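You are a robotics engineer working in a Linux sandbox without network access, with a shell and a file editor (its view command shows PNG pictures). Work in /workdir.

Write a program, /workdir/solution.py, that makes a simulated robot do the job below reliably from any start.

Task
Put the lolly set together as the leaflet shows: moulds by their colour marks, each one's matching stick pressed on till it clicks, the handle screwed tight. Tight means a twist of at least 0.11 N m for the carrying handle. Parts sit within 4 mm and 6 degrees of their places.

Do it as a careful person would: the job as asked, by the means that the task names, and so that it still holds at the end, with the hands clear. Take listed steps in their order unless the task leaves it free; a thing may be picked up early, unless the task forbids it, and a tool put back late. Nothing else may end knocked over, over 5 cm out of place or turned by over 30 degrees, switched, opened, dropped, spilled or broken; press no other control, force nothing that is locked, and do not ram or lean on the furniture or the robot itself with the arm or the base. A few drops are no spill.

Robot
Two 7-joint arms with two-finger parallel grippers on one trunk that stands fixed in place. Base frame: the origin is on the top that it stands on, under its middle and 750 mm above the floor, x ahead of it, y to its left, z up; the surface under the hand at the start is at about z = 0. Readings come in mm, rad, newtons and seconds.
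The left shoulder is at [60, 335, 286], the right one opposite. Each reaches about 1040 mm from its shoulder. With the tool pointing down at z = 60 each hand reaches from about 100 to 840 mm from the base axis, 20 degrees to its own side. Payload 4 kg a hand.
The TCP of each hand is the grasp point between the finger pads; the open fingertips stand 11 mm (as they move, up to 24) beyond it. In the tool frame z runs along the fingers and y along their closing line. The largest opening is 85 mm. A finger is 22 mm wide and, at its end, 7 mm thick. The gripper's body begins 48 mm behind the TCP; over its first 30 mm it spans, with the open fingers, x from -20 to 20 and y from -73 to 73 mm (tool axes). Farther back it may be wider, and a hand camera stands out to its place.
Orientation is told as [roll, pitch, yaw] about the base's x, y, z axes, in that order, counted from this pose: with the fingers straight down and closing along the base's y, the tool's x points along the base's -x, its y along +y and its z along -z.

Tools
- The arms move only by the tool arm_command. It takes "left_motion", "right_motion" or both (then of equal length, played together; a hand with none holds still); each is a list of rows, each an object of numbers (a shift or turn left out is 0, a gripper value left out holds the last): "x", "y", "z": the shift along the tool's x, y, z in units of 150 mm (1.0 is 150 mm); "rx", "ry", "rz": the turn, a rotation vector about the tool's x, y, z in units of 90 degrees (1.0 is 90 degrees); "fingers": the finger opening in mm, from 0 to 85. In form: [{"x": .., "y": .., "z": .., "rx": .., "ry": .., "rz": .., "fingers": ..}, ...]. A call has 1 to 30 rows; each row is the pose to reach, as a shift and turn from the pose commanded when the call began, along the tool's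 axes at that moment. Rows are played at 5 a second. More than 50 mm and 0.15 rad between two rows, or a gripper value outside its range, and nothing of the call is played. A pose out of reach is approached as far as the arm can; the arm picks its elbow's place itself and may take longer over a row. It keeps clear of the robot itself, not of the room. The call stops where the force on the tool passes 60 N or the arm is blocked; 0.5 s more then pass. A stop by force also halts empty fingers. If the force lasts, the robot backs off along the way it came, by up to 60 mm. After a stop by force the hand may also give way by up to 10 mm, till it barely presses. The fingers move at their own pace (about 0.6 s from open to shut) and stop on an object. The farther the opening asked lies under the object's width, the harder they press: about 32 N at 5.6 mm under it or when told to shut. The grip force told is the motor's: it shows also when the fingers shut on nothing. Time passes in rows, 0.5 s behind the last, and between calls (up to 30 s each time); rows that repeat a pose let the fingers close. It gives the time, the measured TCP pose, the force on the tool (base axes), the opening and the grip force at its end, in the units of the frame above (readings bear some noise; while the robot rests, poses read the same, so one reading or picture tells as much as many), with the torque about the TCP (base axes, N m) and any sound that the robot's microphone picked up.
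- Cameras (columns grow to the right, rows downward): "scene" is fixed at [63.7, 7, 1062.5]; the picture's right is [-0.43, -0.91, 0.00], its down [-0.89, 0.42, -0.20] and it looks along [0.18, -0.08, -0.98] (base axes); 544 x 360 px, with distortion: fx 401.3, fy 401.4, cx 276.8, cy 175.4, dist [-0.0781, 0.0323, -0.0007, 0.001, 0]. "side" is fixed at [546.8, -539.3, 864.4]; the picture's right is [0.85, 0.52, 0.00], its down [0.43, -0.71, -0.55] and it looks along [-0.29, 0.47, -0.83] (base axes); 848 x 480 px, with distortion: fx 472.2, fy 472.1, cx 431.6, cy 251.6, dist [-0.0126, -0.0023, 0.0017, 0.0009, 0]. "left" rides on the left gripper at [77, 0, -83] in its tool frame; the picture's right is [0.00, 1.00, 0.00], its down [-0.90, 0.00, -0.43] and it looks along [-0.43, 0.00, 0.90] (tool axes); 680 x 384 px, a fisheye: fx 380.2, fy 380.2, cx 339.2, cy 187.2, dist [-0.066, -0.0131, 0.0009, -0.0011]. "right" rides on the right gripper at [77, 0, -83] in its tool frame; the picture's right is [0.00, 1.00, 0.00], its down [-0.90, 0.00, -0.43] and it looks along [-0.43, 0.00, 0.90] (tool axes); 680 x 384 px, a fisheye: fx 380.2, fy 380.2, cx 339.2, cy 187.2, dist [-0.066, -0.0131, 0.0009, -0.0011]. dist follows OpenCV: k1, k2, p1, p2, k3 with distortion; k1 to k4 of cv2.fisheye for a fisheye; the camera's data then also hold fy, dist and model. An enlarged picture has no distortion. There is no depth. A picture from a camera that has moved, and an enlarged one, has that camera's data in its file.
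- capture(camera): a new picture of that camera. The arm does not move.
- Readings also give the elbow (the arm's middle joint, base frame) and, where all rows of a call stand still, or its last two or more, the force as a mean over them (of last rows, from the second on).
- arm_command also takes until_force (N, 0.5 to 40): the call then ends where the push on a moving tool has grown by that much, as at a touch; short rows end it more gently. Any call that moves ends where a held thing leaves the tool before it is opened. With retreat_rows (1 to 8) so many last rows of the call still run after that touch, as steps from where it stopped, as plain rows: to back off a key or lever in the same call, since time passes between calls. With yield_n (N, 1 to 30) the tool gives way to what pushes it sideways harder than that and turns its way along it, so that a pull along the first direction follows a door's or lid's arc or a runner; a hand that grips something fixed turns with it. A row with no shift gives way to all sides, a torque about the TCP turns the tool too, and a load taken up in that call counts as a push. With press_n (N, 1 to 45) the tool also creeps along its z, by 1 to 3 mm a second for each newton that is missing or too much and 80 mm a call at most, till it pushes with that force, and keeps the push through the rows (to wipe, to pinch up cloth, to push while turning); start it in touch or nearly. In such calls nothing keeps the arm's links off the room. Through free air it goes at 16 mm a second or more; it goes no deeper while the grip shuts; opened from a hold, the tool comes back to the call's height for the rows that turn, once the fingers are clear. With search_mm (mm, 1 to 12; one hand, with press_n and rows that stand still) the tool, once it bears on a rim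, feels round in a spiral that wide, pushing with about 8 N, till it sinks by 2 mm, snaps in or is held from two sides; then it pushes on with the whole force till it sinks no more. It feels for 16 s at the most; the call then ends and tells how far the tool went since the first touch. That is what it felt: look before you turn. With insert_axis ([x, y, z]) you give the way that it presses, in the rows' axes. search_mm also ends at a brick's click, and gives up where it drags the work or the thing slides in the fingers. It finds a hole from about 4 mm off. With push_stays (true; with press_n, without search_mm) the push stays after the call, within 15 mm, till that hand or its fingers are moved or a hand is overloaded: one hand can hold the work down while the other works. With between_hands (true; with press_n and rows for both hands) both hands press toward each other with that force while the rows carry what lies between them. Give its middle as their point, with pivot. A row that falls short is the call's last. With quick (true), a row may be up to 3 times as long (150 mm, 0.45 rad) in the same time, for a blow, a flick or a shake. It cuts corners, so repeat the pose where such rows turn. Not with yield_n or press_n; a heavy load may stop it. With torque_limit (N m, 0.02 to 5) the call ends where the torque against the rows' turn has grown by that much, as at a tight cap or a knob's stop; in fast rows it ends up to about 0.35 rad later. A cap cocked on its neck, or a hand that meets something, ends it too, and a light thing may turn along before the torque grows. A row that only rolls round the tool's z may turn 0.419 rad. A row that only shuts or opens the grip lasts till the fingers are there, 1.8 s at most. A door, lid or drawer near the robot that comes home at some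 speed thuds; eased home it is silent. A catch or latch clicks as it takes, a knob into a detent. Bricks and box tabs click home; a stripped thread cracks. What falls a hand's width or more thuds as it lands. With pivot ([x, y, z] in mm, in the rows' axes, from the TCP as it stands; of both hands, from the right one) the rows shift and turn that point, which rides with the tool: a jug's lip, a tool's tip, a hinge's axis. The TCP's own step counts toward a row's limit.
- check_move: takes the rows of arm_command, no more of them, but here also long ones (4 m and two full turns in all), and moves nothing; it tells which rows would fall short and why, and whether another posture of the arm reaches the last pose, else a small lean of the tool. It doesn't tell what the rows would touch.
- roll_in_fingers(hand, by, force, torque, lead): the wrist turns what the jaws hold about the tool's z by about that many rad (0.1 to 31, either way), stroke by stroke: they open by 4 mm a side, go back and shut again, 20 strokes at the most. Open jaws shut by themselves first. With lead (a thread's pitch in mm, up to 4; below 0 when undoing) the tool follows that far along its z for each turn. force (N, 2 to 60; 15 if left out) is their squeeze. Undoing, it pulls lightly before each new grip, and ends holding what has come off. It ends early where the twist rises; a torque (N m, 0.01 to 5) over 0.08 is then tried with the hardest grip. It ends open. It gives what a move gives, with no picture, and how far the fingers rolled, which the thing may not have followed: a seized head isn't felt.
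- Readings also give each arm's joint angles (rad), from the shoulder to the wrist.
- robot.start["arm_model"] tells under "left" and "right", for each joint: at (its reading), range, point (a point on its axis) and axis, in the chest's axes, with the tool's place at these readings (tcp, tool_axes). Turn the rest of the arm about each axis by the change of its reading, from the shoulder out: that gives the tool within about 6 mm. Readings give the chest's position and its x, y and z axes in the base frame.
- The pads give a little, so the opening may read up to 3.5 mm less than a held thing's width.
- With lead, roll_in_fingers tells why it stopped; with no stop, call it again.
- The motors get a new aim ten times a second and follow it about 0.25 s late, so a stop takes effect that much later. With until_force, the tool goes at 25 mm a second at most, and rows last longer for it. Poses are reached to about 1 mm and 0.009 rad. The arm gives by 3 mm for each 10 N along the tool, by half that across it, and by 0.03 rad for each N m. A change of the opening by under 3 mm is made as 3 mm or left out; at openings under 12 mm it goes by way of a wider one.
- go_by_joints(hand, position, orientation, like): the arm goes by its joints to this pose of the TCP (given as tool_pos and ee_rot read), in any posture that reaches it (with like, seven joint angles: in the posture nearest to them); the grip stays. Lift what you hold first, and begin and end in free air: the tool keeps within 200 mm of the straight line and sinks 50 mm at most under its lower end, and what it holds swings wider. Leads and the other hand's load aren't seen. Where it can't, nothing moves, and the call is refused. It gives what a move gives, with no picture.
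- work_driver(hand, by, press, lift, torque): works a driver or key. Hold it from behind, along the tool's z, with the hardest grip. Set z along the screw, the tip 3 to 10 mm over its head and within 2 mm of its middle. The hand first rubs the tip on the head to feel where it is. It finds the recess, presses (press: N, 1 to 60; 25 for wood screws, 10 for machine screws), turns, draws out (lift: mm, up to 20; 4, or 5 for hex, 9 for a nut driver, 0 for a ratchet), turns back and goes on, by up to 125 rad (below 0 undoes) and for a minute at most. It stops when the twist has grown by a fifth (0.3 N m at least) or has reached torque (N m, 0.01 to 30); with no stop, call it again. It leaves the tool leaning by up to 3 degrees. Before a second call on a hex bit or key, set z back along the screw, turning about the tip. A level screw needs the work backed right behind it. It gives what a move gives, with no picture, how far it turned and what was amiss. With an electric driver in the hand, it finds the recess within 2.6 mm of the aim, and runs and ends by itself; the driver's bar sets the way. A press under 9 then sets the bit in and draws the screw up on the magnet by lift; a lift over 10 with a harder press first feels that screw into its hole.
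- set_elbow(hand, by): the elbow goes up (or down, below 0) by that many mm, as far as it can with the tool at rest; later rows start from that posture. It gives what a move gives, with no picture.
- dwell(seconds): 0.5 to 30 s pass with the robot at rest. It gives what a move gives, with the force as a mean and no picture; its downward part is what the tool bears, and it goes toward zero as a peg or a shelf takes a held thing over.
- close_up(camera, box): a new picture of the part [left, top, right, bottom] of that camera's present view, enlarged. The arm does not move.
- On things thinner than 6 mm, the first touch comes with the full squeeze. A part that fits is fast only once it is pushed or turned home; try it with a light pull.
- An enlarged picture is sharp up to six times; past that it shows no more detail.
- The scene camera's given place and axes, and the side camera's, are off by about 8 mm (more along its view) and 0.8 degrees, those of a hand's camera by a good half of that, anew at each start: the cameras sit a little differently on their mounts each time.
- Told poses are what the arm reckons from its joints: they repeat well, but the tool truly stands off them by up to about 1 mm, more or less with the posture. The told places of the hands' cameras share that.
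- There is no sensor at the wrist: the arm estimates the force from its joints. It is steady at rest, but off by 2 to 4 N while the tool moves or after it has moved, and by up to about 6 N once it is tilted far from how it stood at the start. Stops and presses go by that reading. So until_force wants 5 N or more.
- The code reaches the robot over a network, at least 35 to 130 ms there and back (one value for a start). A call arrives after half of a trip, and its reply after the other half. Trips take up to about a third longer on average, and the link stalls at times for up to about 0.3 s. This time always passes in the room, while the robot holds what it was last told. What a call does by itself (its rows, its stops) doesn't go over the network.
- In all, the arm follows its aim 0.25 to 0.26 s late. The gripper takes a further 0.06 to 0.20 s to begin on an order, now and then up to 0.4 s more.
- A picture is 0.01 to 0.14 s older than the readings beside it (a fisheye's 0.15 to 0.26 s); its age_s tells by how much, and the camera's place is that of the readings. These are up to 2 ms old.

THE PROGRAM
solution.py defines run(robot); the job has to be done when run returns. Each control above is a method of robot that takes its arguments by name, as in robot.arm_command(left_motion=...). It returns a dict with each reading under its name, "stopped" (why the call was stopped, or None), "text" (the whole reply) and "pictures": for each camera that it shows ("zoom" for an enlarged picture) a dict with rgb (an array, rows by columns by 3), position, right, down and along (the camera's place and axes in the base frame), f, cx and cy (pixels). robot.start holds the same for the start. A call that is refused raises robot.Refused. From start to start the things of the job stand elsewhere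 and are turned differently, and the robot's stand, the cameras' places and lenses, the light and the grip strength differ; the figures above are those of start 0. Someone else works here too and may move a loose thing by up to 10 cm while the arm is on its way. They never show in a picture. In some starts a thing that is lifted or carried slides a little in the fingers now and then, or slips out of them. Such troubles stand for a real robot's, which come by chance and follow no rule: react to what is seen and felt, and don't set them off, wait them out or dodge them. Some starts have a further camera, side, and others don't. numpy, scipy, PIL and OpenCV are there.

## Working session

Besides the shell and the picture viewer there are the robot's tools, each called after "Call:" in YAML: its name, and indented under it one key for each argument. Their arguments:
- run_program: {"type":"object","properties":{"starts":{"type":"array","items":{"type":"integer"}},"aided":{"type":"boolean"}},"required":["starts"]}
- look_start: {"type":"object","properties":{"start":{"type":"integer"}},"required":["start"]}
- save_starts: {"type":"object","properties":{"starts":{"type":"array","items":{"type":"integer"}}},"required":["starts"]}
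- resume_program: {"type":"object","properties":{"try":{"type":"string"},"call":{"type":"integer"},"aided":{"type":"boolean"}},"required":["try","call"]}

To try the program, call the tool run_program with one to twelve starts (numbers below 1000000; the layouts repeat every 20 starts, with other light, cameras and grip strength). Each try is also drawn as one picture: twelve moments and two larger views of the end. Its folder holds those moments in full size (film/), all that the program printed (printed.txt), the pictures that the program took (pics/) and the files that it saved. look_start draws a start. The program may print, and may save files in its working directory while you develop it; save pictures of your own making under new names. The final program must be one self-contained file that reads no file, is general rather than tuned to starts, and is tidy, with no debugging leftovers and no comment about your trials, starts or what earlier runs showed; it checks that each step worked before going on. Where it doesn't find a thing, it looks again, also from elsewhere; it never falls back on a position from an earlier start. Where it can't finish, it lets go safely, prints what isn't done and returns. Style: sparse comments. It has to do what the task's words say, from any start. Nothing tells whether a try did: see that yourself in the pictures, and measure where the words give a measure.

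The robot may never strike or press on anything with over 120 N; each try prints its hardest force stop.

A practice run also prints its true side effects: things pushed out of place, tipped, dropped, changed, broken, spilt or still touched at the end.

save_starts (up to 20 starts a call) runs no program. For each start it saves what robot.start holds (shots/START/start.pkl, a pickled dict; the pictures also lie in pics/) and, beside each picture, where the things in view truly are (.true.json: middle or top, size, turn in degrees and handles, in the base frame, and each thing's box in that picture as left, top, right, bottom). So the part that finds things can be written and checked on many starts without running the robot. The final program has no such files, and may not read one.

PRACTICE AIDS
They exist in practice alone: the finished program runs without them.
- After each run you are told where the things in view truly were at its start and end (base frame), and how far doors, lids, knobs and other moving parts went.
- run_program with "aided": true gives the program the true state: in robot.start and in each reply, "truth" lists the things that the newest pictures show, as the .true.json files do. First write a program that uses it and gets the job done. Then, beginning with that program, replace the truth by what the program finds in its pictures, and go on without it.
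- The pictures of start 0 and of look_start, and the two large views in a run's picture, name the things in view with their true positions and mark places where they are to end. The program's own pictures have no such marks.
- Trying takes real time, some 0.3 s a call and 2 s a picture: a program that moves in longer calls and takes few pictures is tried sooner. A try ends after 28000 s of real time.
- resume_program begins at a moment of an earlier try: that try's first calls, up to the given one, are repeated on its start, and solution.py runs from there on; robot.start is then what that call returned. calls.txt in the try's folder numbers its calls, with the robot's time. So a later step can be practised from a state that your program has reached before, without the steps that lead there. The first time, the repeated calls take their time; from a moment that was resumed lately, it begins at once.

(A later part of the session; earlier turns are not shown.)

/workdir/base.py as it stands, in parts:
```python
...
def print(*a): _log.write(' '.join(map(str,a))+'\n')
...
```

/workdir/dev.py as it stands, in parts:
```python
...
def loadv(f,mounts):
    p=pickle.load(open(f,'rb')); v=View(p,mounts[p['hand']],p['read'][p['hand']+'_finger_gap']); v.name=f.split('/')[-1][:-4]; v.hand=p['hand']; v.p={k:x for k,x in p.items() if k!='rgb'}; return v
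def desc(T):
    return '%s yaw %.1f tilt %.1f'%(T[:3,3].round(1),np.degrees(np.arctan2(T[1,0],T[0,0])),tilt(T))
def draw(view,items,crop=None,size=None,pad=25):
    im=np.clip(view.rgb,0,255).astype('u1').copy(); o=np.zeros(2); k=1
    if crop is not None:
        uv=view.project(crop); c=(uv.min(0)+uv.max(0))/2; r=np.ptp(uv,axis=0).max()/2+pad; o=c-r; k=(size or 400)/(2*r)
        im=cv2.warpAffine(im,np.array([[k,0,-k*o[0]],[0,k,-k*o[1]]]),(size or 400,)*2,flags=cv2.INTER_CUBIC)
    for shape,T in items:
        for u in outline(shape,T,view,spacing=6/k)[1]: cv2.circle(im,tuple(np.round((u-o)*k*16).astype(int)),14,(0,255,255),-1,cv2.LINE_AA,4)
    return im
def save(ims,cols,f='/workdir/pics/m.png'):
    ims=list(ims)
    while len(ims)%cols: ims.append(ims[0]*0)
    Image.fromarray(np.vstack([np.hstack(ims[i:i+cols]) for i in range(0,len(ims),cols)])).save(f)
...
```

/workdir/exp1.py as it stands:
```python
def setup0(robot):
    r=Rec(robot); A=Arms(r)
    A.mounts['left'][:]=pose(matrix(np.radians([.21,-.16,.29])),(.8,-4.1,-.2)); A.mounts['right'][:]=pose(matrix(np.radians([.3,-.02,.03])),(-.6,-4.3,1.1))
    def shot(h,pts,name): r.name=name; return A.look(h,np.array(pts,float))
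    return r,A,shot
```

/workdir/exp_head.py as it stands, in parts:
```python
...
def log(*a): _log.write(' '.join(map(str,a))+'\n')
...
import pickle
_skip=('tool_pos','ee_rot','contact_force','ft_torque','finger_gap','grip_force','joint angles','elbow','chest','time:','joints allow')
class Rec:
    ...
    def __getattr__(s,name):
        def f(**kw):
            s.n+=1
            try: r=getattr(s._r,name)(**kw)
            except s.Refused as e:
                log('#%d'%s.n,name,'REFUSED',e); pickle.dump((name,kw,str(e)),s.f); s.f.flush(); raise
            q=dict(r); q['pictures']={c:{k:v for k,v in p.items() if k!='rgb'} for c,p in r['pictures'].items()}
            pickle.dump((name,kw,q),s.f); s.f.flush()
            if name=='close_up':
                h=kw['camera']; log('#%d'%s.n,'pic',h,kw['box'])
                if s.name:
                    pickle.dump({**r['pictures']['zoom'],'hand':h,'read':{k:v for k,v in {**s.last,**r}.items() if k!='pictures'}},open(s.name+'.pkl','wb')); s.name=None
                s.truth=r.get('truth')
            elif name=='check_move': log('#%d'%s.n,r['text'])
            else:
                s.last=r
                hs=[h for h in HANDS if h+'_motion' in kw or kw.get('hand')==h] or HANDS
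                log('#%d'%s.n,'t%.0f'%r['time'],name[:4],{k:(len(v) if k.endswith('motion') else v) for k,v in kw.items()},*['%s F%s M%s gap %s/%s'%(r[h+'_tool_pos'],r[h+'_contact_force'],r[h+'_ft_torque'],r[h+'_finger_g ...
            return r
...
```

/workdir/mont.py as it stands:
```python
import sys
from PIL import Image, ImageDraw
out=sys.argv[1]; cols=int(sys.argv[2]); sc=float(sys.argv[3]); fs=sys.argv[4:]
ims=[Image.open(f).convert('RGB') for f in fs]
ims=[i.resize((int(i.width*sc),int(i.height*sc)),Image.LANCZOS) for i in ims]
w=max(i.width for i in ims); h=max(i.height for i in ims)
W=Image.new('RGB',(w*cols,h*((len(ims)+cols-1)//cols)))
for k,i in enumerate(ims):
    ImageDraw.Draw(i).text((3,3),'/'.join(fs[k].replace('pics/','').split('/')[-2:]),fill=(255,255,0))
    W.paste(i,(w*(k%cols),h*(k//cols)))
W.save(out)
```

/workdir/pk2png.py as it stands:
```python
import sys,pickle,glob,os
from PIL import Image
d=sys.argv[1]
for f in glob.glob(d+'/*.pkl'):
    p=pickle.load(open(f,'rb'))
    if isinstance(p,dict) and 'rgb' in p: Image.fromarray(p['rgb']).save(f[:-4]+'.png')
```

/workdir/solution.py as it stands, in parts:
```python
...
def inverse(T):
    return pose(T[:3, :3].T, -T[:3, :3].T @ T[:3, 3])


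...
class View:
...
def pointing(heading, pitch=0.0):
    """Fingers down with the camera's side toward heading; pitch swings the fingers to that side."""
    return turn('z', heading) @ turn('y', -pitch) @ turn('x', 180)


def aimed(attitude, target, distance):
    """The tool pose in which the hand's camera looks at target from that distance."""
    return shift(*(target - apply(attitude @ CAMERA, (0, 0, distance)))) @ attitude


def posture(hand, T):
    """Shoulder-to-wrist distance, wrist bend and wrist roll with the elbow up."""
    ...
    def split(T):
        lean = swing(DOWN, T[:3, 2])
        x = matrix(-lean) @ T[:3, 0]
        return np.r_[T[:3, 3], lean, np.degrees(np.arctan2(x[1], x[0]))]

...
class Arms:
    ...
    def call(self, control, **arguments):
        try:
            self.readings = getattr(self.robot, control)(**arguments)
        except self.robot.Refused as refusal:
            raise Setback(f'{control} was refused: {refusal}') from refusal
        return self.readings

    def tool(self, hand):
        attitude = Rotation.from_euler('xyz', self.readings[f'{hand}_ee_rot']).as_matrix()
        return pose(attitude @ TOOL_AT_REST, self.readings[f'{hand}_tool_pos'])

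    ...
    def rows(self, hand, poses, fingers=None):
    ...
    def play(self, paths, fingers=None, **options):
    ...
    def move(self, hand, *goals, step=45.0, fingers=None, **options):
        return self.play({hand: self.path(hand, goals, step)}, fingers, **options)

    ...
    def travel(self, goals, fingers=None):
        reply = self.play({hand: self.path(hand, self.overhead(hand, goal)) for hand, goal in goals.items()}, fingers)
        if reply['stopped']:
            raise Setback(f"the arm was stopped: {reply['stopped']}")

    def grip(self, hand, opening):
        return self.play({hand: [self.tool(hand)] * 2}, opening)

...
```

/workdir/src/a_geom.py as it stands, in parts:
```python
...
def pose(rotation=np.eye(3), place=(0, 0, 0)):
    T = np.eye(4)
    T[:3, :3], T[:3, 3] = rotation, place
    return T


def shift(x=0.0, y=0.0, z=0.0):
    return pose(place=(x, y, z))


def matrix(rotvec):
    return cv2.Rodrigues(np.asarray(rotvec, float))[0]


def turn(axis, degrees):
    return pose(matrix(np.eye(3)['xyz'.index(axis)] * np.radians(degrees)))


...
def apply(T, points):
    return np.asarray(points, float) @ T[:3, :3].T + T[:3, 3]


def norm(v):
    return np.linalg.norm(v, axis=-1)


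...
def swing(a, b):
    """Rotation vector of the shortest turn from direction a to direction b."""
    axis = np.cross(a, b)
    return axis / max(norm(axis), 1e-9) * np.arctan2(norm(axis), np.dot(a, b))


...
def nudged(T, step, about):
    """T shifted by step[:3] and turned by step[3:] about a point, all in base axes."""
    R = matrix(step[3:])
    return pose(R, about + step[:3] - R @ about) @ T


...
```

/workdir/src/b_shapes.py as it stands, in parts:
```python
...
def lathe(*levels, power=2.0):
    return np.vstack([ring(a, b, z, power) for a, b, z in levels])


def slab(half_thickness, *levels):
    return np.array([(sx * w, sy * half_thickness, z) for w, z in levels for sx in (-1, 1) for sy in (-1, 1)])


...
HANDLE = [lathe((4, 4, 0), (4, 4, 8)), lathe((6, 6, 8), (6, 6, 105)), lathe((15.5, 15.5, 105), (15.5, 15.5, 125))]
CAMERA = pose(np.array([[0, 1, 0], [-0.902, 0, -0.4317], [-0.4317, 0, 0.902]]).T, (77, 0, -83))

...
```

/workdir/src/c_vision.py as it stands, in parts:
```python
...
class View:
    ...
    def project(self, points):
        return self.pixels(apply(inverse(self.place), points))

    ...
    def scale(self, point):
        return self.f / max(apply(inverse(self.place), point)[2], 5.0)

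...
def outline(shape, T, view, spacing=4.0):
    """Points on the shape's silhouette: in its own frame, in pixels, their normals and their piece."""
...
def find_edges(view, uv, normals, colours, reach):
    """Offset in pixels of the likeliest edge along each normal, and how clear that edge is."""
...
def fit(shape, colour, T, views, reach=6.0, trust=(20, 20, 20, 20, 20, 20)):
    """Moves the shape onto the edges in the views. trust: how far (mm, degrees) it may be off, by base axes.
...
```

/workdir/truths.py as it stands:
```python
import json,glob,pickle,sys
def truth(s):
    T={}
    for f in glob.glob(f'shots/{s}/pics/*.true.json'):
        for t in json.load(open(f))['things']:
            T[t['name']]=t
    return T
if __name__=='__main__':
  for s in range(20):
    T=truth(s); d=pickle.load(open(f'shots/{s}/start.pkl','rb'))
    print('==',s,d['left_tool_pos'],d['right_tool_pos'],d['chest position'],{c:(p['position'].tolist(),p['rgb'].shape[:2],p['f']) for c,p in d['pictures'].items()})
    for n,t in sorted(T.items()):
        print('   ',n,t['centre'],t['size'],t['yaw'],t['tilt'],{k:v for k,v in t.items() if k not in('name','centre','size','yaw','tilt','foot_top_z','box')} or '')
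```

```bash
cd /workdir; cat runs/006_start0/log.txt | grep -v " pic " | cut -c1-420; python3 pk2png.py runs/006_start0; P=runs/006_start0; python3 mont.py pics/m.png 5 0.47 $P/{a0,a1,a2,a3,a5,b1,b2,c0,c1,c2,b3,b5,b6,b7,b8}.png
```

```text
#1 t4 arm_ {'right_motion': 16} [316.0, -366.9, 166.9] F[1.4, 1.9, 1.3] M[-0.37, 0.1, 0.06] gap 50.4/0.0  
#3 t6 arm_ {'right_motion': 6} [316.4, -366.1, 97.0] F[0.4, 1.9, 2.3] M[-0.27, -0.02, 0.11] gap 50.4/0.1  
#5 t7 arm_ {'right_motion': 2} [316.4, -366.2, 97.0] F[0.3, 2.0, 2.3] M[-0.29, -0.03, 0.11] gap 23.4/31.3  left_mean force: [0.32, 0.36, 0.15]|right_mean force: [0.37, 2.01, 2.29]
#6 t12 arm_ {'right_motion': 22, 'left_motion': 22} [377.8, 146.1, 285.3] F[-0.9, 1.9, -2.6] M[-0.39, -0.22, -0.05] gap 85.0/0.0 [329.9, 4.7, 156.8] F[1.1, 2.1, 1.0] M[-0.28, 0.24, 0.15] gap 23.4/31.0  
#7 t17 arm_ {'right_motion': 22, 'left_motion': 22} [328.2, 140.0, 214.6] F[-0.4, 2.4, -2.3] M[-0.56, -0.29, 0.1] gap 85.0/0.1 [328.5, 6.6, 155.8] F[0.5, 0.5, 1.2] M[-0.11, 0.19, 0.07] gap 23.4/31.6  
#10 t21 arm_ {'right_motion': 16, 'until_force': 8} [328.4, 6.4, 95.2] F[-0.1, 1.1, 1.9] M[-0.19, 0.12, 0.04] gap 23.4/32.0 STOP stopped in row 15 (right hand): the force on the tool changed by as much as was asked; the commanded pose now lies on the row's line, as far along as the tool got stopped in row 15 (right hand): the force on the tool changed by as much as was asked; the commanded pose now lies on the row's 
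[{'name': 'red lolly mould', 'centre': [328.0, 5.0, 51.0], 'size': [44.0, 24.0, 85.0], 'yaw': -90.0, 'tilt': 0, 'foot_top_z': [8.0, 93.0]}]
#12 t22 arm_ {'right_motion': 2} [328.4, 6.4, 95.1] F[0.1, 1.3, 1.4] M[-0.21, 0.11, 0.04] gap 35.7/0.1  left_mean force: [-0.42, 2.46, -2.29]|right_mean force: [0.03, 1.24, 1.46]
#13 t23 arm_ {'right_motion': 4} [328.8, 5.4, 191.6] F[1.3, 1.9, -0.1] M[-0.41, 0.31, -0.1] gap 35.7/0.0  
[{'name': 'red lolly mould', 'centre': [328.0, 5.0, 51.0], 'size': [44.0, 24.0, 85.0], 'yaw': -90.0, 'tilt': 0, 'foot_top_z': [8.0, 93.0]}]
(np.float64(283.04414896012634), np.float64(45.15988685880741), np.float64(-5.371839784108757))
#16 t29 arm_ {'right_motion': 21} [239.4, -296.0, 187.7] F[-1.0, 2.5, 1.8] M[-0.54, -0.18, 0.23] gap 39.5/0.1  
#18 t30 arm_ {'right_motion': 5} [225.4, -297.0, 129.0] F[-0.2, 2.3, 0.4] M[-0.32, -0.06, 0.2] gap 39.5/0.1  
#20 t32 arm_ {'right_motion': 2} [225.4, -297.0, 129.0] F[-0.2, 2.3, 0.5] M[-0.31, -0.06, 0.2] gap 22.0/31.5  left_mean force: [-0.52, 2.47, -2.35]|right_mean force: [-0.2, 2.25, 0.46]
#21 t34 arm_ {'right_motion': 8} [226.1, -296.8, 230.0] F[-0.2, 2.4, 0.7] M[-0.51, -0.03, 0.13] gap 22.0/31.9  
#22 t36 arm_ {'right_motion': 9, 'left_motion': 9} [330.1, 37.4, 286.7] F[0.1, 2.1, -3.7] M[-0.6, -0.28, -0.09] gap 85.0/0.1 [333.6, -80.1, 296.6] F[-1.2, 2.6, 0.6] M[-0.47, 0.08, 0.1] gap 22.0/31.1  
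#25 t40 arm_ {'right_motion': 16, 'left_motion': 16} [330.1, 37.3, 286.7] F[0.1, 2.0, -3.8] M[-0.58, -0.28, -0.08] gap 85.0/0.1 [329.9, -77.4, 297.5] F[1.2, 1.9, 1.7] M[-0.16, 0.19, -0.06] gap 22.0/32.0  
#27 t42 arm_ {'right_motion': 7, 'left_motion': 7} [330.3, 37.2, 287.7] F[-0.7, 3.3, -3.1] M[-0.6, -0.3, 0.11] gap 85.0/0.0 [330.3, -101.8, 289.6] F[-0.7, 1.1, 0.4] M[-0.28, 0.16, 0.13] gap 22.0/32.0  
#29 t46 arm_ {'right_motion': 15, 'left_motion': 15} [330.0, 37.1, 286.7] F[-1.1, 3.0, -2.6] M[-0.54, -0.31, 0.11] gap 85.0/0.0 [333.2, -104.0, 288.5] F[-1.1, 1.6, 0.5] M[-0.29, -0.03, 0.16] gap 22.0/31.6  
#31 t48 arm_ {'right_motion': 9, 'left_motion': 9} [328.4, 139.5, 213.2] F[-1.4, 2.4, -3.2] M[-0.53, -0.45, 0.06] gap 85.0/0.1 [330.3, 6.4, 215.8] F[-0.4, 1.9, 0.5] M[-0.22, 0.05, 0.15] gap 22.0/31.7  
#34 t51 arm_ {'right_motion': 16, 'until_force': 8} [331.5, 6.0, 166.9] F[0.2, 1.5, 0.1] M[-0.35, 0.03, 0.09] gap 22.0/31.6 STOP stopped in row 12 (right hand): the force on the tool changed by as much as was asked; the commanded pose now lies on the row's line, as far along as the tool got stopped in row 12 (right hand): the force on the tool changed by as much as was asked; the commanded pose now lies on the row's 
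#37 t53 arm_ {'right_motion': 13, 'until_force': 6} [331.2, 6.4, 162.9] F[-0.3, 1.3, 1.9] M[-0.32, -0.12, 0.09] gap 22.0/32.1 STOP stopped in row 5 (right hand): the force on the tool changed by as much as was asked; the commanded pose now lies on the row's line, as far along as the tool got stopped in row 5 (right hand): the force on the tool changed by as much as was asked; the commanded pose now lies on the row's 
#39 t54 arm_ {'right_motion': 2, 'until_force': 20} [331.3, 6.4, 162.9] F[-0.5, 1.1, 4.1] M[-0.33, -0.09, 0.09] gap 22.0/31.7  
#40 t55 arm_ {'right_motion': 2, 'until_force': 20} [331.5, 6.5, 162.8] F[-1.0, 0.6, 8.3] M[-0.38, -0.03, 0.09] gap 22.0/31.6  
#41 t56 arm_ {'right_motion': 2, 'until_force': 20} [331.5, 6.5, 161.6] F[-0.9, 0.7, 8.1] M[-0.36, 0.04, 0.16] gap 22.0/31.5  
#42 t57 arm_ {'right_motion': 2, 'until_force': 20} [331.5, 6.5, 160.0] F[-1.7, 0.7, 7.9] M[-0.38, -0.16, 0.16] gap 22.0/32.2  
#43 t58 arm_ {'right_motion': 2, 'until_force': 20} [331.4, 6.2, 158.5] F[-1.7, 2.1, 7.9] M[-0.4, -0.21, 0.22] gap 22.0/31.8  
#44 t59 arm_ {'right_motion': 2, 'until_force': 20} [331.5, 6.5, 157.2] F[-2.0, 1.4, 8.0] M[-0.45, -0.32, 0.22] gap 22.0/32.0  
#45 t60 arm_ {'right_motion': 2, 'until_force': 20} [331.3, 6.2, 155.6] F[-1.9, 2.1, 8.6] M[-0.32, -0.29, 0.21] gap 22.0/32.0  
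#46 t61 arm_ {'right_motion': 2, 'until_force': 20} [331.3, 6.1, 153.3] F[-1.7, 2.0, 8.3] M[-0.25, -0.31, 0.25] gap 22.0/32.0  
dict_keys(['stopped', 'text', 'time', 'left_tool_pos', 'left_ee_rot', 'left_contact_force', 'left_ft_torque', 'left_finger_gap', 'left_grip_force', 'left_joint angles', 'left_elbow', 'right_tool_pos', 'right_ee_rot', 'right_contact_force', 'right_ft_torque', 'right_finger_gap', 'right_grip_force', 'right_joint angles', 'right_elbow', "right joints allow a turn about the tool's z of", 'chest position', 'chest axes', '
[{'name': 'red lolly mould', 'centre': [327.0, 6.0, 51.0], 'size': [44.0, 24.0, 85.0], 'yaw': -90.0, 'tilt': 0, 'foot_top_z': [8.0, 93.0]}, {'name': 'purple lolly stick', 'centre': [327.0, 7.0, 99.0], 'size': [52.0, 31.0, 106.0], 'yaw': -90.0, 'tilt': 1, 'foot_top_z': [46.0, 152.0]}]
#48 t62 arm_ {'right_motion': 2} [331.4, 6.1, 153.3] F[-1.3, 1.6, 2.0] M[-0.27, -0.37, 0.26] gap 40.2/0.2  left_mean force: [-1.36, 2.39, -3.07]|right_mean force: [-1.28, 1.58, 2.08]
#49 t64 arm_ {'right_motion': 4} [330.9, 6.0, 251.2] F[-1.5, 2.3, 0.4] M[-0.44, -0.31, 0.05] gap 40.9/0.1  
[{'name': 'red lolly mould', 'centre': [327.0, 5.0, 51.0], 'size': [44.0, 24.0, 85.0], 'yaw': -90.0, 'tilt': 0, 'foot_top_z': [8.0, 93.0]}, {'name': 'purple lolly stick', 'centre': [327.0, 6.0, 99.0], 'size': [52.0, 31.0, 106.0], 'yaw': -90.0, 'tilt': 0, 'foot_top_z': [46.0, 152.0]}]
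```

View /workdir/pics/m.png

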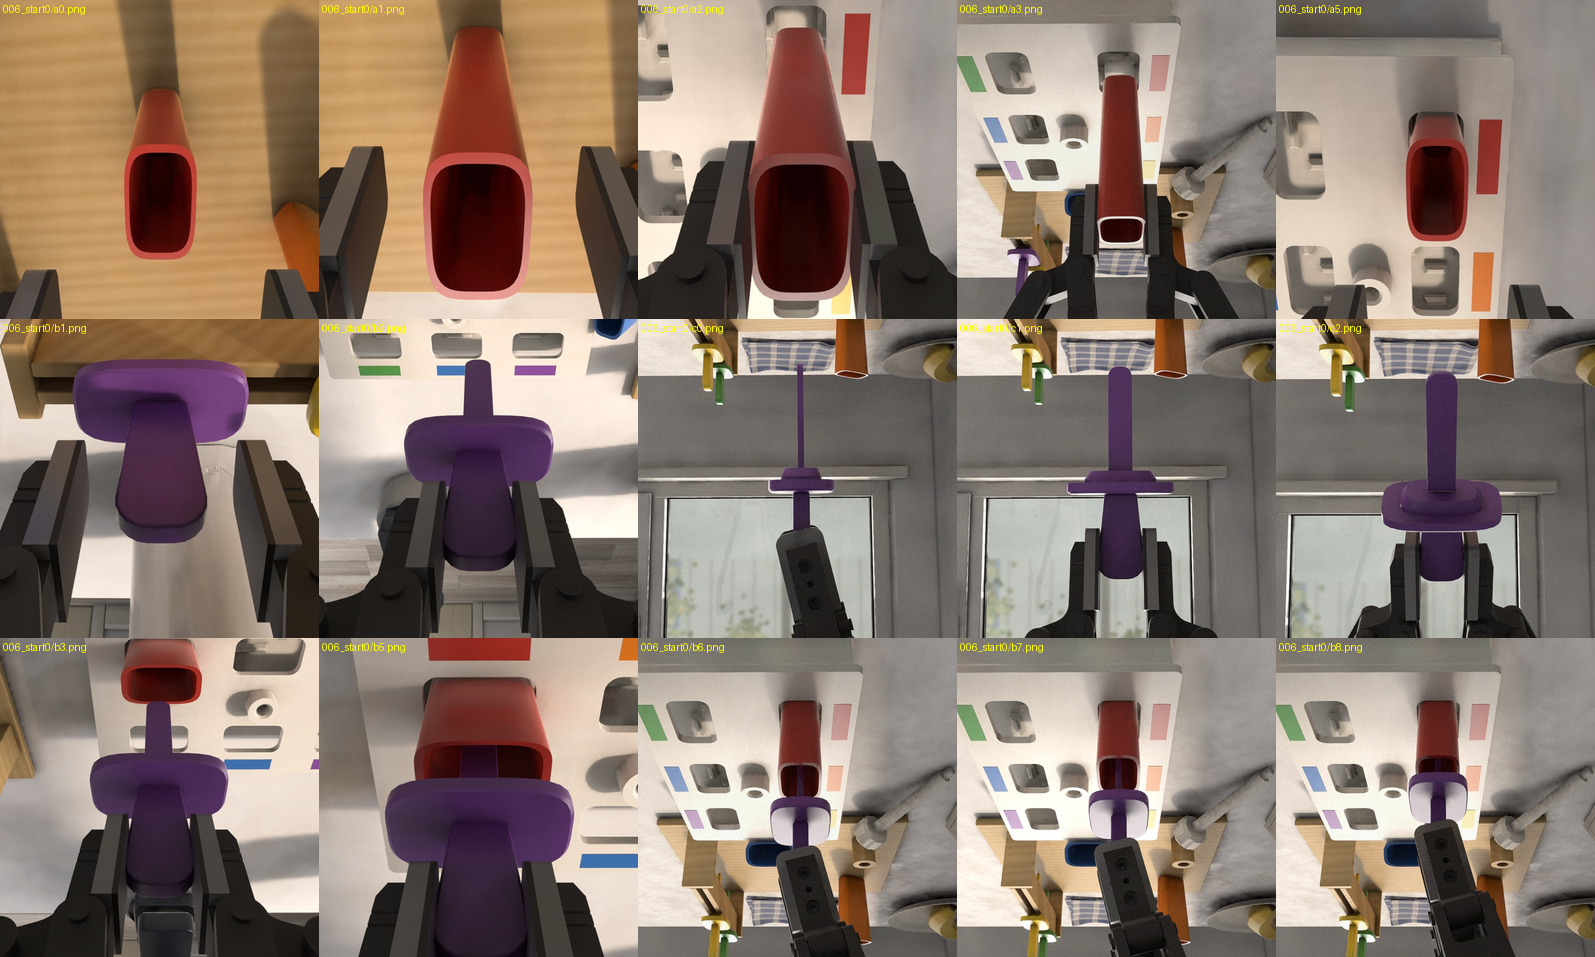

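```bash
cd /workdir; cat > geo.py <<'E'
from dev import *
m={'left':pose(matrix(np.radians([.21,-.16,.29])),(.8,-4.1,-.2)),'right':pose(matrix(np.radians([.3,-.02,.03])),(-.6,-4.3,1.1))}
V4=lambda n:loadv(f'runs/004_start0/{n}.pkl',m); V6=lambda n:loadv(f'runs/006_start0/{n}.pkl',m)
def sd(piece,T,v,uv):
    p=v.project(apply(T,piece)); h=cv2.convexHull(p.astype('f4'),returnPoints=False).ravel(); a=p[h]; s=np.roll(a,-1,0)-a; n=np.c_[s[:,1],-s[:,0]]/(norm(s)[:,None]+1e-9)
    return (uv@n.T-(n*a).sum(1)).max(1)
def geofit(make,p,groups,colour,reaches=(3,2,1.5,1,1)):
    p=np.array(p,float); p0=p.copy(); Ts=[fit(make(p),colour,T,vs,8)[0] for T,vs in groups]
    for reach in reaches:
        obs=[]; sh=make(p)
        for g,(T,(_,vs)) in enumerate(zip(Ts,groups)):
            for v in vs:
                _,uv,n,o=outline(sh,T,v); k=v.scale(T[:3,3]); off,w=find_edges(v,uv,n,None if colour is None or reach<=1 else np.full(len(uv),colour),max(2,int(reach*k)))
                obs.append((g,v,uv+off[:,None]*n,w/k,o))
        def res(x):
            sh=make(x[:len(p)]); r=[(x[:len(p)]-p0)*0.02]
            for g,v,uv,w,o in obs:
                T=nudged(Ts[g],x[len(p)+6*g:len(p)+6*g+6]*[1,1,1,.01,.01,.01],Ts[g][:3,3])
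                r+=[sd(sh[j],T,v,uv[o==j])*w[o==j] for j in range(len(sh)) if (o==j).any()]
            return np.concatenate(r)
        s=least_squares(res,np.r_[p,np.zeros(6*len(Ts))],loss='cauchy',f_scale=0.1,diff_step=None,max_nfev=15); x=s.x
        Ts=[nudged(T,x[len(p)+6*g:len(p)+6*g+6]*[1,1,1,.01,.01,.01],T[:3,3]) for g,T in enumerate(Ts)]; p=x[:len(p)]
    print(p,np.median(abs(s.fun)).round(3),*[desc(T) for T in Ts],sep='\n ')
    return [draw(v,[(make(p),T)],apply(T,np.vstack(make(p))),400) for T,(_,vs) in zip(Ts,groups) for v in vs]
if __name__=='__main__':
  a=geofit(lambda p:[lathe((p[0],p[1],0),(p[2],p[3],85),power=p[4])],[18,9,22,12,4],[(shift(316,-367,10)@turn('z',91),[V4('m0'),V4('m1'),V4('m2'),V4('m3'),V6('a0'),V6('a1')])],'red')
  def stick(p): return [lathe((p[0],p[1],0),(p[0],p[1],p[2]),(p[0]-1,p[1]-1,p[2]+1),power=p[3]),slab(p[4],(p[5],4),(p[6],p[7]),(p[6]-1.5,(p[7]+2*p[8])/3),(p[9],p[8])),lathe((p[10],p[11],0),(p[12],p[13],-p[14]),power=4),slab(p[15],(p[16],0),(p[16],p[8]-106+5),(p[16]-1.3,p[8]-106+1.5),(p[17],p[8]-106))]
  c=shift(330,-80,250)
  b=geofit(stick,[26,15.5,4,4,4,8,11,39,46,6,17,9,14,7,6,1.5,6,2],[(c@turn('z',90),[V6('c0'),V6('b2')]),(c,[V6('c1')]),(shift(330,-80,260)@turn('x',40)@shift(z=-10),[V6('c2')]),(shift(222.5,-297,82)@turn('z',91),[V6('b0'),V6('b1'),V4('k0')])],'purple')
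  ax=np.array([400-460,-235+138,20.]); T=shift(428,-192,15)@pose(matrix(swing([0,0,1],ax/norm(ax))))@shift(z=-62.5)
  c=geofit(lambda p:[lathe((p[0]-1.5,p[0]-1.5,0),(p[0],p[0],1.5),(p[0],p[0],p[1])),lathe((p[2],p[2],p[1]),(p[2],p[2],p[3])),lathe((p[4]-p[6],p[4]-p[6],p[3]),(p[4],p[4],p[3]+p[6]),(p[4],p[4],p[5]-p[7]),(p[4]-p[7],p[4]-p[7],p[5]))],[4,8,6,105,15.5,125,2,3],[(T,[V4('h0'),V4('h1'),V4('h2')])],None)
  v=V6('a1'); e=cv2.resize(np.clip(255*(v.rgb[300:660,160:520]/70)**0.7,0,255).astype('u1'),(400,400))
  v=V6('a5'); e2=cv2.resize(np.clip(255*(v.rgb[280:530,220:470]/90)**0.7,0,255).astype('u1'),(400,400))
  save([a[1],a[5],e,e2,b[0],b[1],b[2],b[5]]+c,4)
E
python3 geo.py
```

```text
[17.81  8.61 21.9  12.13  4.11]
 0.137
 [ 316.3 -368.    10. ] yaw 90.7 tilt 0.1
[26.22 15.72  3.91  4.17  3.07  7.78 11.14 38.32 46.53  5.04 19.04  9.   14.73  8.6   5.87  0.85  5.94  4.96]
 0.054
 [332.  -79.3 249.9] yaw 84.2 tilt 1.1
 [332.2 -83.1 249.6] yaw 1.0 tilt 1.6
 [332.6 -77.  250.6] yaw -0.1 tilt 39.7
 [ 221.7 -296.8   81.3] yaw 90.9 tilt 0.2
[  3.8   10.31   6.15 104.67  16.3  124.85   3.35   2.79]
 0.069
 [ 463.  -140.7    4.3] yaw -23.5 tilt 80.0
```

View /workdir/pics/m.png

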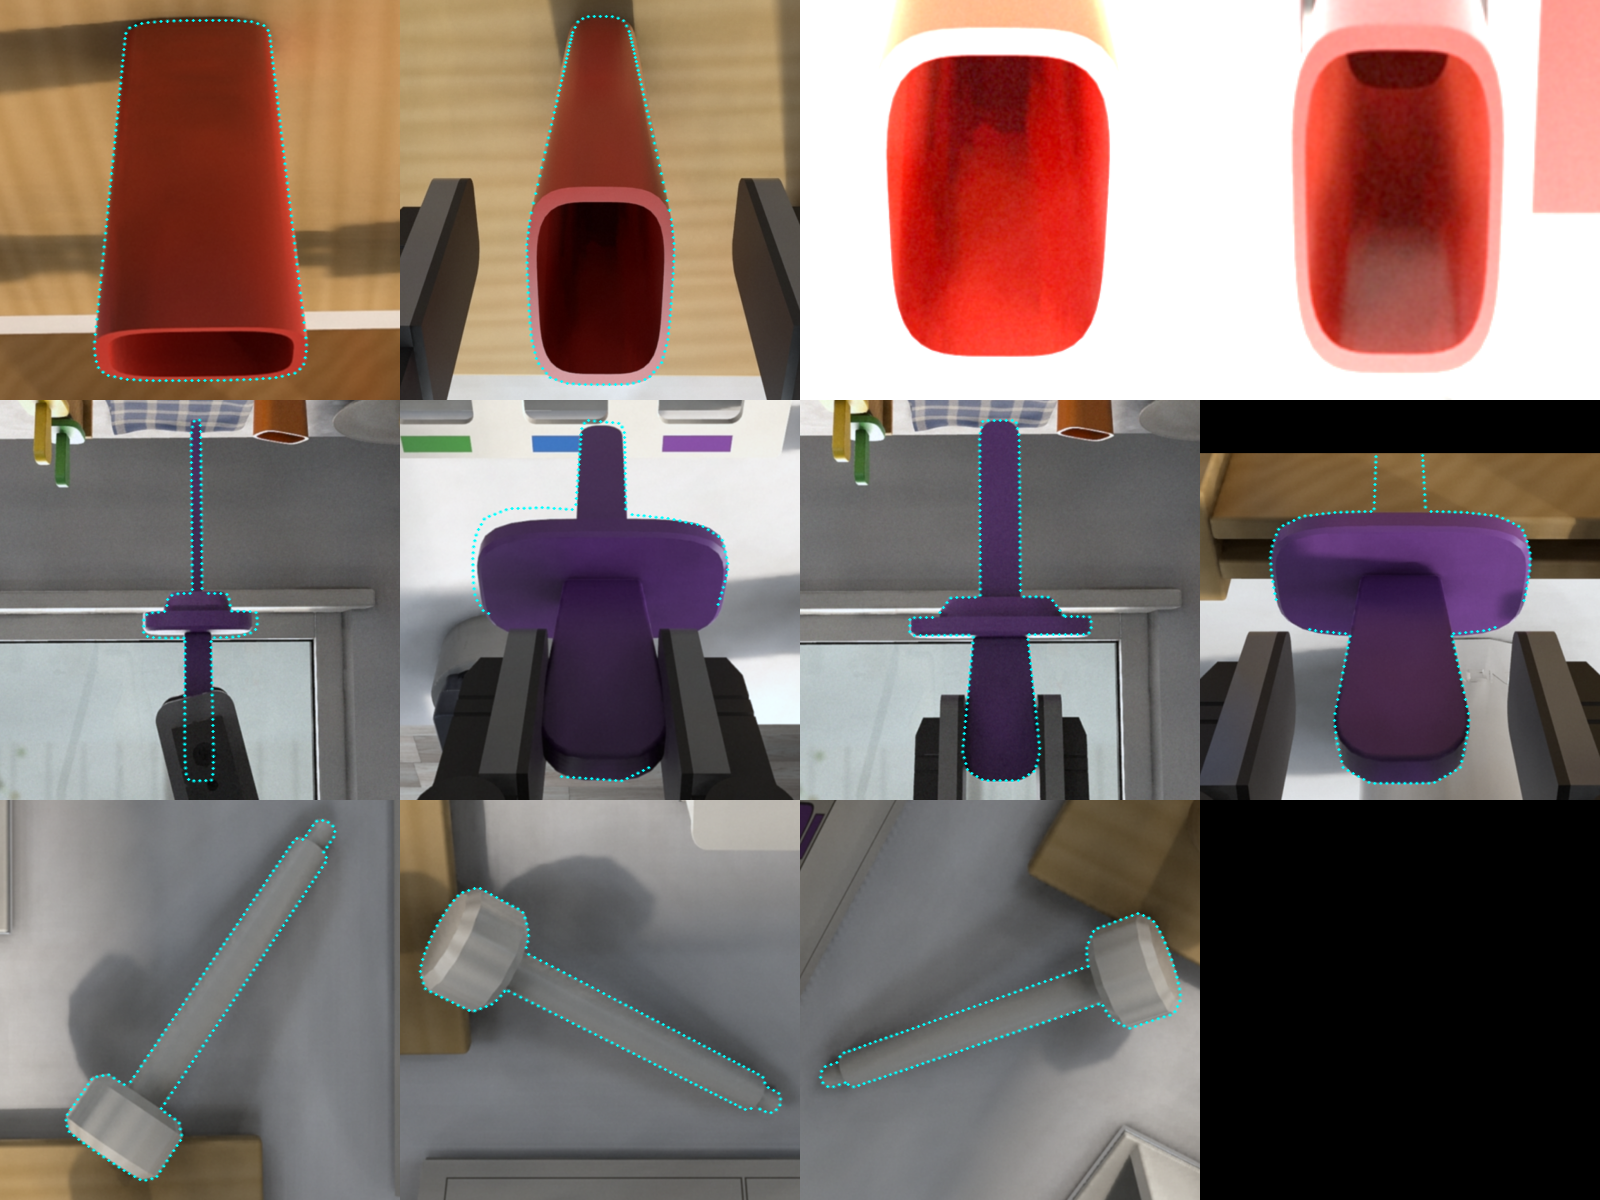

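```bash
cd /workdir; python3 - <<'E'
s=open('src/b_shapes.py').read()
a=s.index('MOULD = '); b=s.index('CAMERA = ')
s=s[:a]+'''MOULD = [lathe((17.9, 8.7, 0), (22, 12, 85), power=4)]
STICK_TOP = [lathe((26, 15.6, 0), (26, 15.6, 4), (25, 14.6, 5), power=4),
             slab(3.4, (7.8, 4), (11, 38.5), (9.5, 43.5), (5.5, 46))]
STICK = STICK_TOP + [lathe((19, 9.3, 0), (15.5, 7, -6), power=4), slab(1.3, (6, 0), (6, -55), (4.8, -58.5), (2, -60))]
HANDLE = [lathe((2.5, 2.5, 0), (3.9, 3.9, 1.5), (3.9, 3.9, 10)), lathe((6, 6, 10), (6, 6, 105)),
          lathe((13, 13, 105), (16, 16, 108), (16, 16, 122), (13, 13, 125))]
'''+s[b:]
open('src/b_shapes.py','w').write(s)
s=open('exp_head.py').read()
s=s.replace("'STOP '+str(r['stopped']) if","'STOP '+str(r['stopped']).split('; the commanded')[0].replace('the force on the tool changed by as much as was asked','touch') if").replace("'joints allow')","'joints allow','mean force','stopped in')")
open('exp_head.py','w').write(s)
E
cat > exp2.py <<'E'
def run(robot):
    r,A,shot=setup0(robot); h='right'
    tr=lambda *n:log([(t['name'],t['centre'],t['yaw'],t['tilt'],{k:v for k,v in t.items() if k not in('name','centre','size','yaw','tilt','foot_top_z','box')}) for t in r.truth if any(k in t['name'] for k in n)])
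    S=shift(295.7,-62.2)
    G=shift(316.3,-367.5,95-22+24)@pointing(91)
    A.travel({h:shift(z=70)@G},fingers=50)
    A.move(h,G,step=15); A.grip(h,0)
    P=S@shift(32,68,8+85-22+24)@pointing(90)
    A.travel({h:shift(z=65)@P,'left':shift(350,330,330)@pointing(0)})
    A.move(h,shift(z=-3)@P,step=5,until_force=8)
    A.grip(h,36); A.travel({h:shift(380,-330,330)@pointing(0)})
    h='left'
    K=shift(229.5,181,82)@turn('z',1)
    G=K@shift(z=7+24)@pointing(-90)
    log(posture(h,G))
    A.travel({h:G@shift(z=-60)},fingers=40); v=shot(h,apply(K,np.vstack(STICK_TOP)),'b0')
    K2,sh=fit(STICK_TOP,'red',K@turn('z',90),[v],trust=(3,3,1,1,1,3)); log(desc(K2),sh); G=K2@turn('z',-90)@shift(z=7+24)@pointing(-90)
    A.move(h,G,step=15); A.grip(h,0)
    H=inverse(A.tool(h))@K2
    A.move(h,shift(z=100)@G,step=15)
    P=S@shift(32,68,93)@turn('z',90)
    A.travel({h:shift(z=75)@P@inverse(H),'right':aimed(pointing(-90,-40),P[:3,3]+(0,0,10),300)})
    v=shot(h,apply(P,[[0,0,120],[0,0,-30]]),'b3'); K3,sh=fit(STICK,'red',A.tool(h)@H,[v]); log(desc(A.tool(h)@H),desc(K3),sh)
    A.move(h,shift(z=-10)@P@inverse(H),step=4,until_force=7); shot('right',apply(P,[[0,0,50],[0,0,-20]]),'b6'); tr('red')
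    A.move(h,shift(z=-10)@P@inverse(H),step=2,until_force=15); shot('right',apply(P,[[0,0,50],[0,0,-20]]),'b7'); tr('red')
    for n in (20,30,45):
        A.play({h:[A.tool(h)]*6},press_n=n); shot('right',apply(P,[[0,0,50],[0,0,-20]]),f'b8{n}'); tr('red')
    A.grip(h,30); A.travel({h:shift(350,330,330)@pointing(0),'right':shift(380,-250,330)@pointing(0)})
    h='right'
    tip=np.array([463,-140.7,4.3]); ax=np.array([428.5,-192,15.2])-tip; ax/=norm(ax); y=np.cross(ax,[0,0,1]); y/=norm(y)
    T=pose(np.array([np.cross(y,ax),y,ax]).T,tip); log(T)
    G=T@shift(z=72)@pointing(0,-90)@shift(z=-14); log(G,posture(h,G))
    A.travel({h:G@shift(z=-70)},fingers=40); v=shot(h,apply(T,np.vstack(HANDLE)),'h0')
    T2,sh=fit(HANDLE,None,T,[v],reach=4,trust=(3,3,1,1,1,3)); log(desc(T2),sh)
    A.move(h,G,step=15); A.grip(h,0); H=inverse(A.tool(h))@T
    X=shift(330,-50,290)@pointing(-90,-45)
    A.travel({h:X}); v=shot(h,apply(X@H,np.vstack(HANDLE)),'h1'); T=A.tool(h)@H
    T2,sh=fit(HANDLE,None,T,[v],reach=4,trust=(3,3,3,3,3,3)); log(desc(T),desc(T2),sh)
    h='left'
    gs=[shift(z=106+23.5)@pointing(a) for a in range(0,360,90)]; g=max(gs,key=lambda g:(T@g)[0,0]); log(posture(h,T@g),posture('right',X))
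    A.travel({h:T@g@shift(z=-60)},fingers=55); v2=shot(h,apply(T,np.vstack(HANDLE)),'h2')
    T2,sh=fit(HANDLE,None,T,[v,v2],reach=4,trust=(3,3,3,3,3,3)); log(desc(T),desc(T2),sh)
    r.check_move(left_motion=A.rows(h,[T2@g])); r.check_move(left_motion=A.rows(h,[T2@g@shift(z=k) for k in (4,8,12,16,20,30)]))
    A.move(h,T2@g,step=10); shot(h,apply(T,np.vstack(HANDLE)),'h3'); A.grip(h,0); A.grip('right',45); H=inverse(A.tool(h))@T2
    A.move('right',X@shift(z=-80),shift(350,-330,330)@pointing(-90))
    P=S@shift(z=69)
    P=max([P@turn('z',a) for a in range(0,360,10)],key=lambda P:-(P@inverse(H))[1,0])
    A.travel({h:shift(z=12)@P@inverse(H),'right':aimed(pointing(-70,-40),P[:3,3]+(0,0,50),280)})
    v=shot(h,apply(P,[[0,0,140],[0,0,-20]]),'h4'); v2=shot('right',apply(P,[[0,0,140],[0,0,-20]]),'h5'); tr('handle','stand'); T=A.tool(h)@H
    for vs in([v],[v2],[v,v2]):
        T2,sh=fit(HANDLE,None,T,vs,reach=4,trust=(3,3,3,3,3,3)); log(desc(T),desc(T2),sh)
    H=inverse(A.tool(h))@T2
    A.move(h,shift(z=6)@P@inverse(H),step=4)
    A.move(h,shift(z=-14)@P@inverse(H),step=2,until_force=6); shot('right',apply(P,[[0,0,40],[0,0,-20]]),'h6'); tr('handle','stand')
    A.call('roll_in_fingers',hand=h,by=6,lead=1.5); shot('right',apply(P,[[0,0,140],[0,0,-20]]),'h7'); tr('handle','stand')
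    A.call('roll_in_fingers',hand=h,by=31,lead=1.5,torque=0.18); shot('right',apply(P,[[0,0,140],[0,0,-20]]),'h8'); tr('handle','stand')
    A.move(h,shift(z=60)@A.tool(h));shot('right',apply(P,[[0,0,140],[0,0,-20]]),'h9'); tr('handle','stand')
E
cat src/*.py exp_head.py exp1.py exp2.py > solution.py
```

```text
(no output)
```

Call:
run_program:
  starts: [0]
  aided: true

```text
start 0: the program ran to its end; ended at 183 s after 56 calls; force stops 0; side effects: none; picture: runs/007_start0/film.png
truly, at the start (base frame, mm): lolly stand middle [295.0, -62.0, 35.0], turned -90.0 degrees; red lolly mould middle [316.0, -367.0, 53.0], turned -89.0 degrees; orange lolly mould middle [395.0, -423.0, 53.0], turned -33.0 degrees; yellow lolly mould middle [385.0, 278.0, 53.0], turned -163.0 degrees; green lolly mould middle [374.0, 150.0, 53.0], turned 96.0 degrees; blue lolly mould middle [299.0, -210.0, 37.0], turned 1.0 degrees; purple lolly mould middle [321.0, 255.0, 53.0], turned -89.0 degrees; red lolly stick middle [229.0, 181.0, 75.0], turned -89.0 degrees; orange lolly stick middle [228.0, 253.0, 75.0], turned -89.0 degrees; yellow lolly stick middle [223.0, -369.0, 75.0], turned -89.0 degrees; green lolly stick middle [224.0, -441.0, 75.0], turned -89.0 degrees; blue lolly stick middle [227.0, 325.0, 75.0], turned -89.0 degrees; purple lolly stick middle [222.0, -297.0, 75.0], turned -89.0 degrees; carrying handle middle [428.0, -192.0, 15.0], turned 91.0 degrees; lid middle [550.0, 240.0, 201.0], turned -78.0 degrees; almond drink carton middle [550.0, 240.0, 102.0], turned -78.0 degrees
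truly, at the end (base frame, mm): lolly stand middle [295.0, -62.0, 35.0], turned -91.0 degrees; red lolly mould middle [329.0, 5.0, 51.0], turned -90.0 degrees; orange lolly mould middle [395.0, -423.0, 53.0], turned -33.0 degrees; yellow lolly mould middle [385.0, 278.0, 53.0], turned -163.0 degrees; green lolly mould middle [374.0, 150.0, 53.0], turned 96.0 degrees; blue lolly mould middle [299.0, -210.0, 37.0], turned 1.0 degrees; purple lolly mould middle [321.0, 255.0, 53.0], turned -89.0 degrees; red lolly stick middle [329.0, 5.0, 86.0], turned -90.0 degrees; orange lolly stick middle [228.0, 253.0, 75.0], turned -89.0 degrees; yellow lolly stick middle [223.0, -369.0, 75.0], turned -89.0 degrees; green lolly stick middle [224.0, -441.0, 75.0], turned -89.0 degrees; blue lolly stick middle [227.0, 325.0, 75.0], turned -89.0 degrees; purple lolly stick middle [222.0, -297.0, 75.0], turned -89.0 degrees; carrying handle middle [295.0, -62.0, 122.0], turned -175.0 degrees; drying board middle [308.0, -368.0, 38.0], turned -89.0 degrees; lolly leaflet middle [580.0, -50.0, 133.0], turned -90.0 degrees
```

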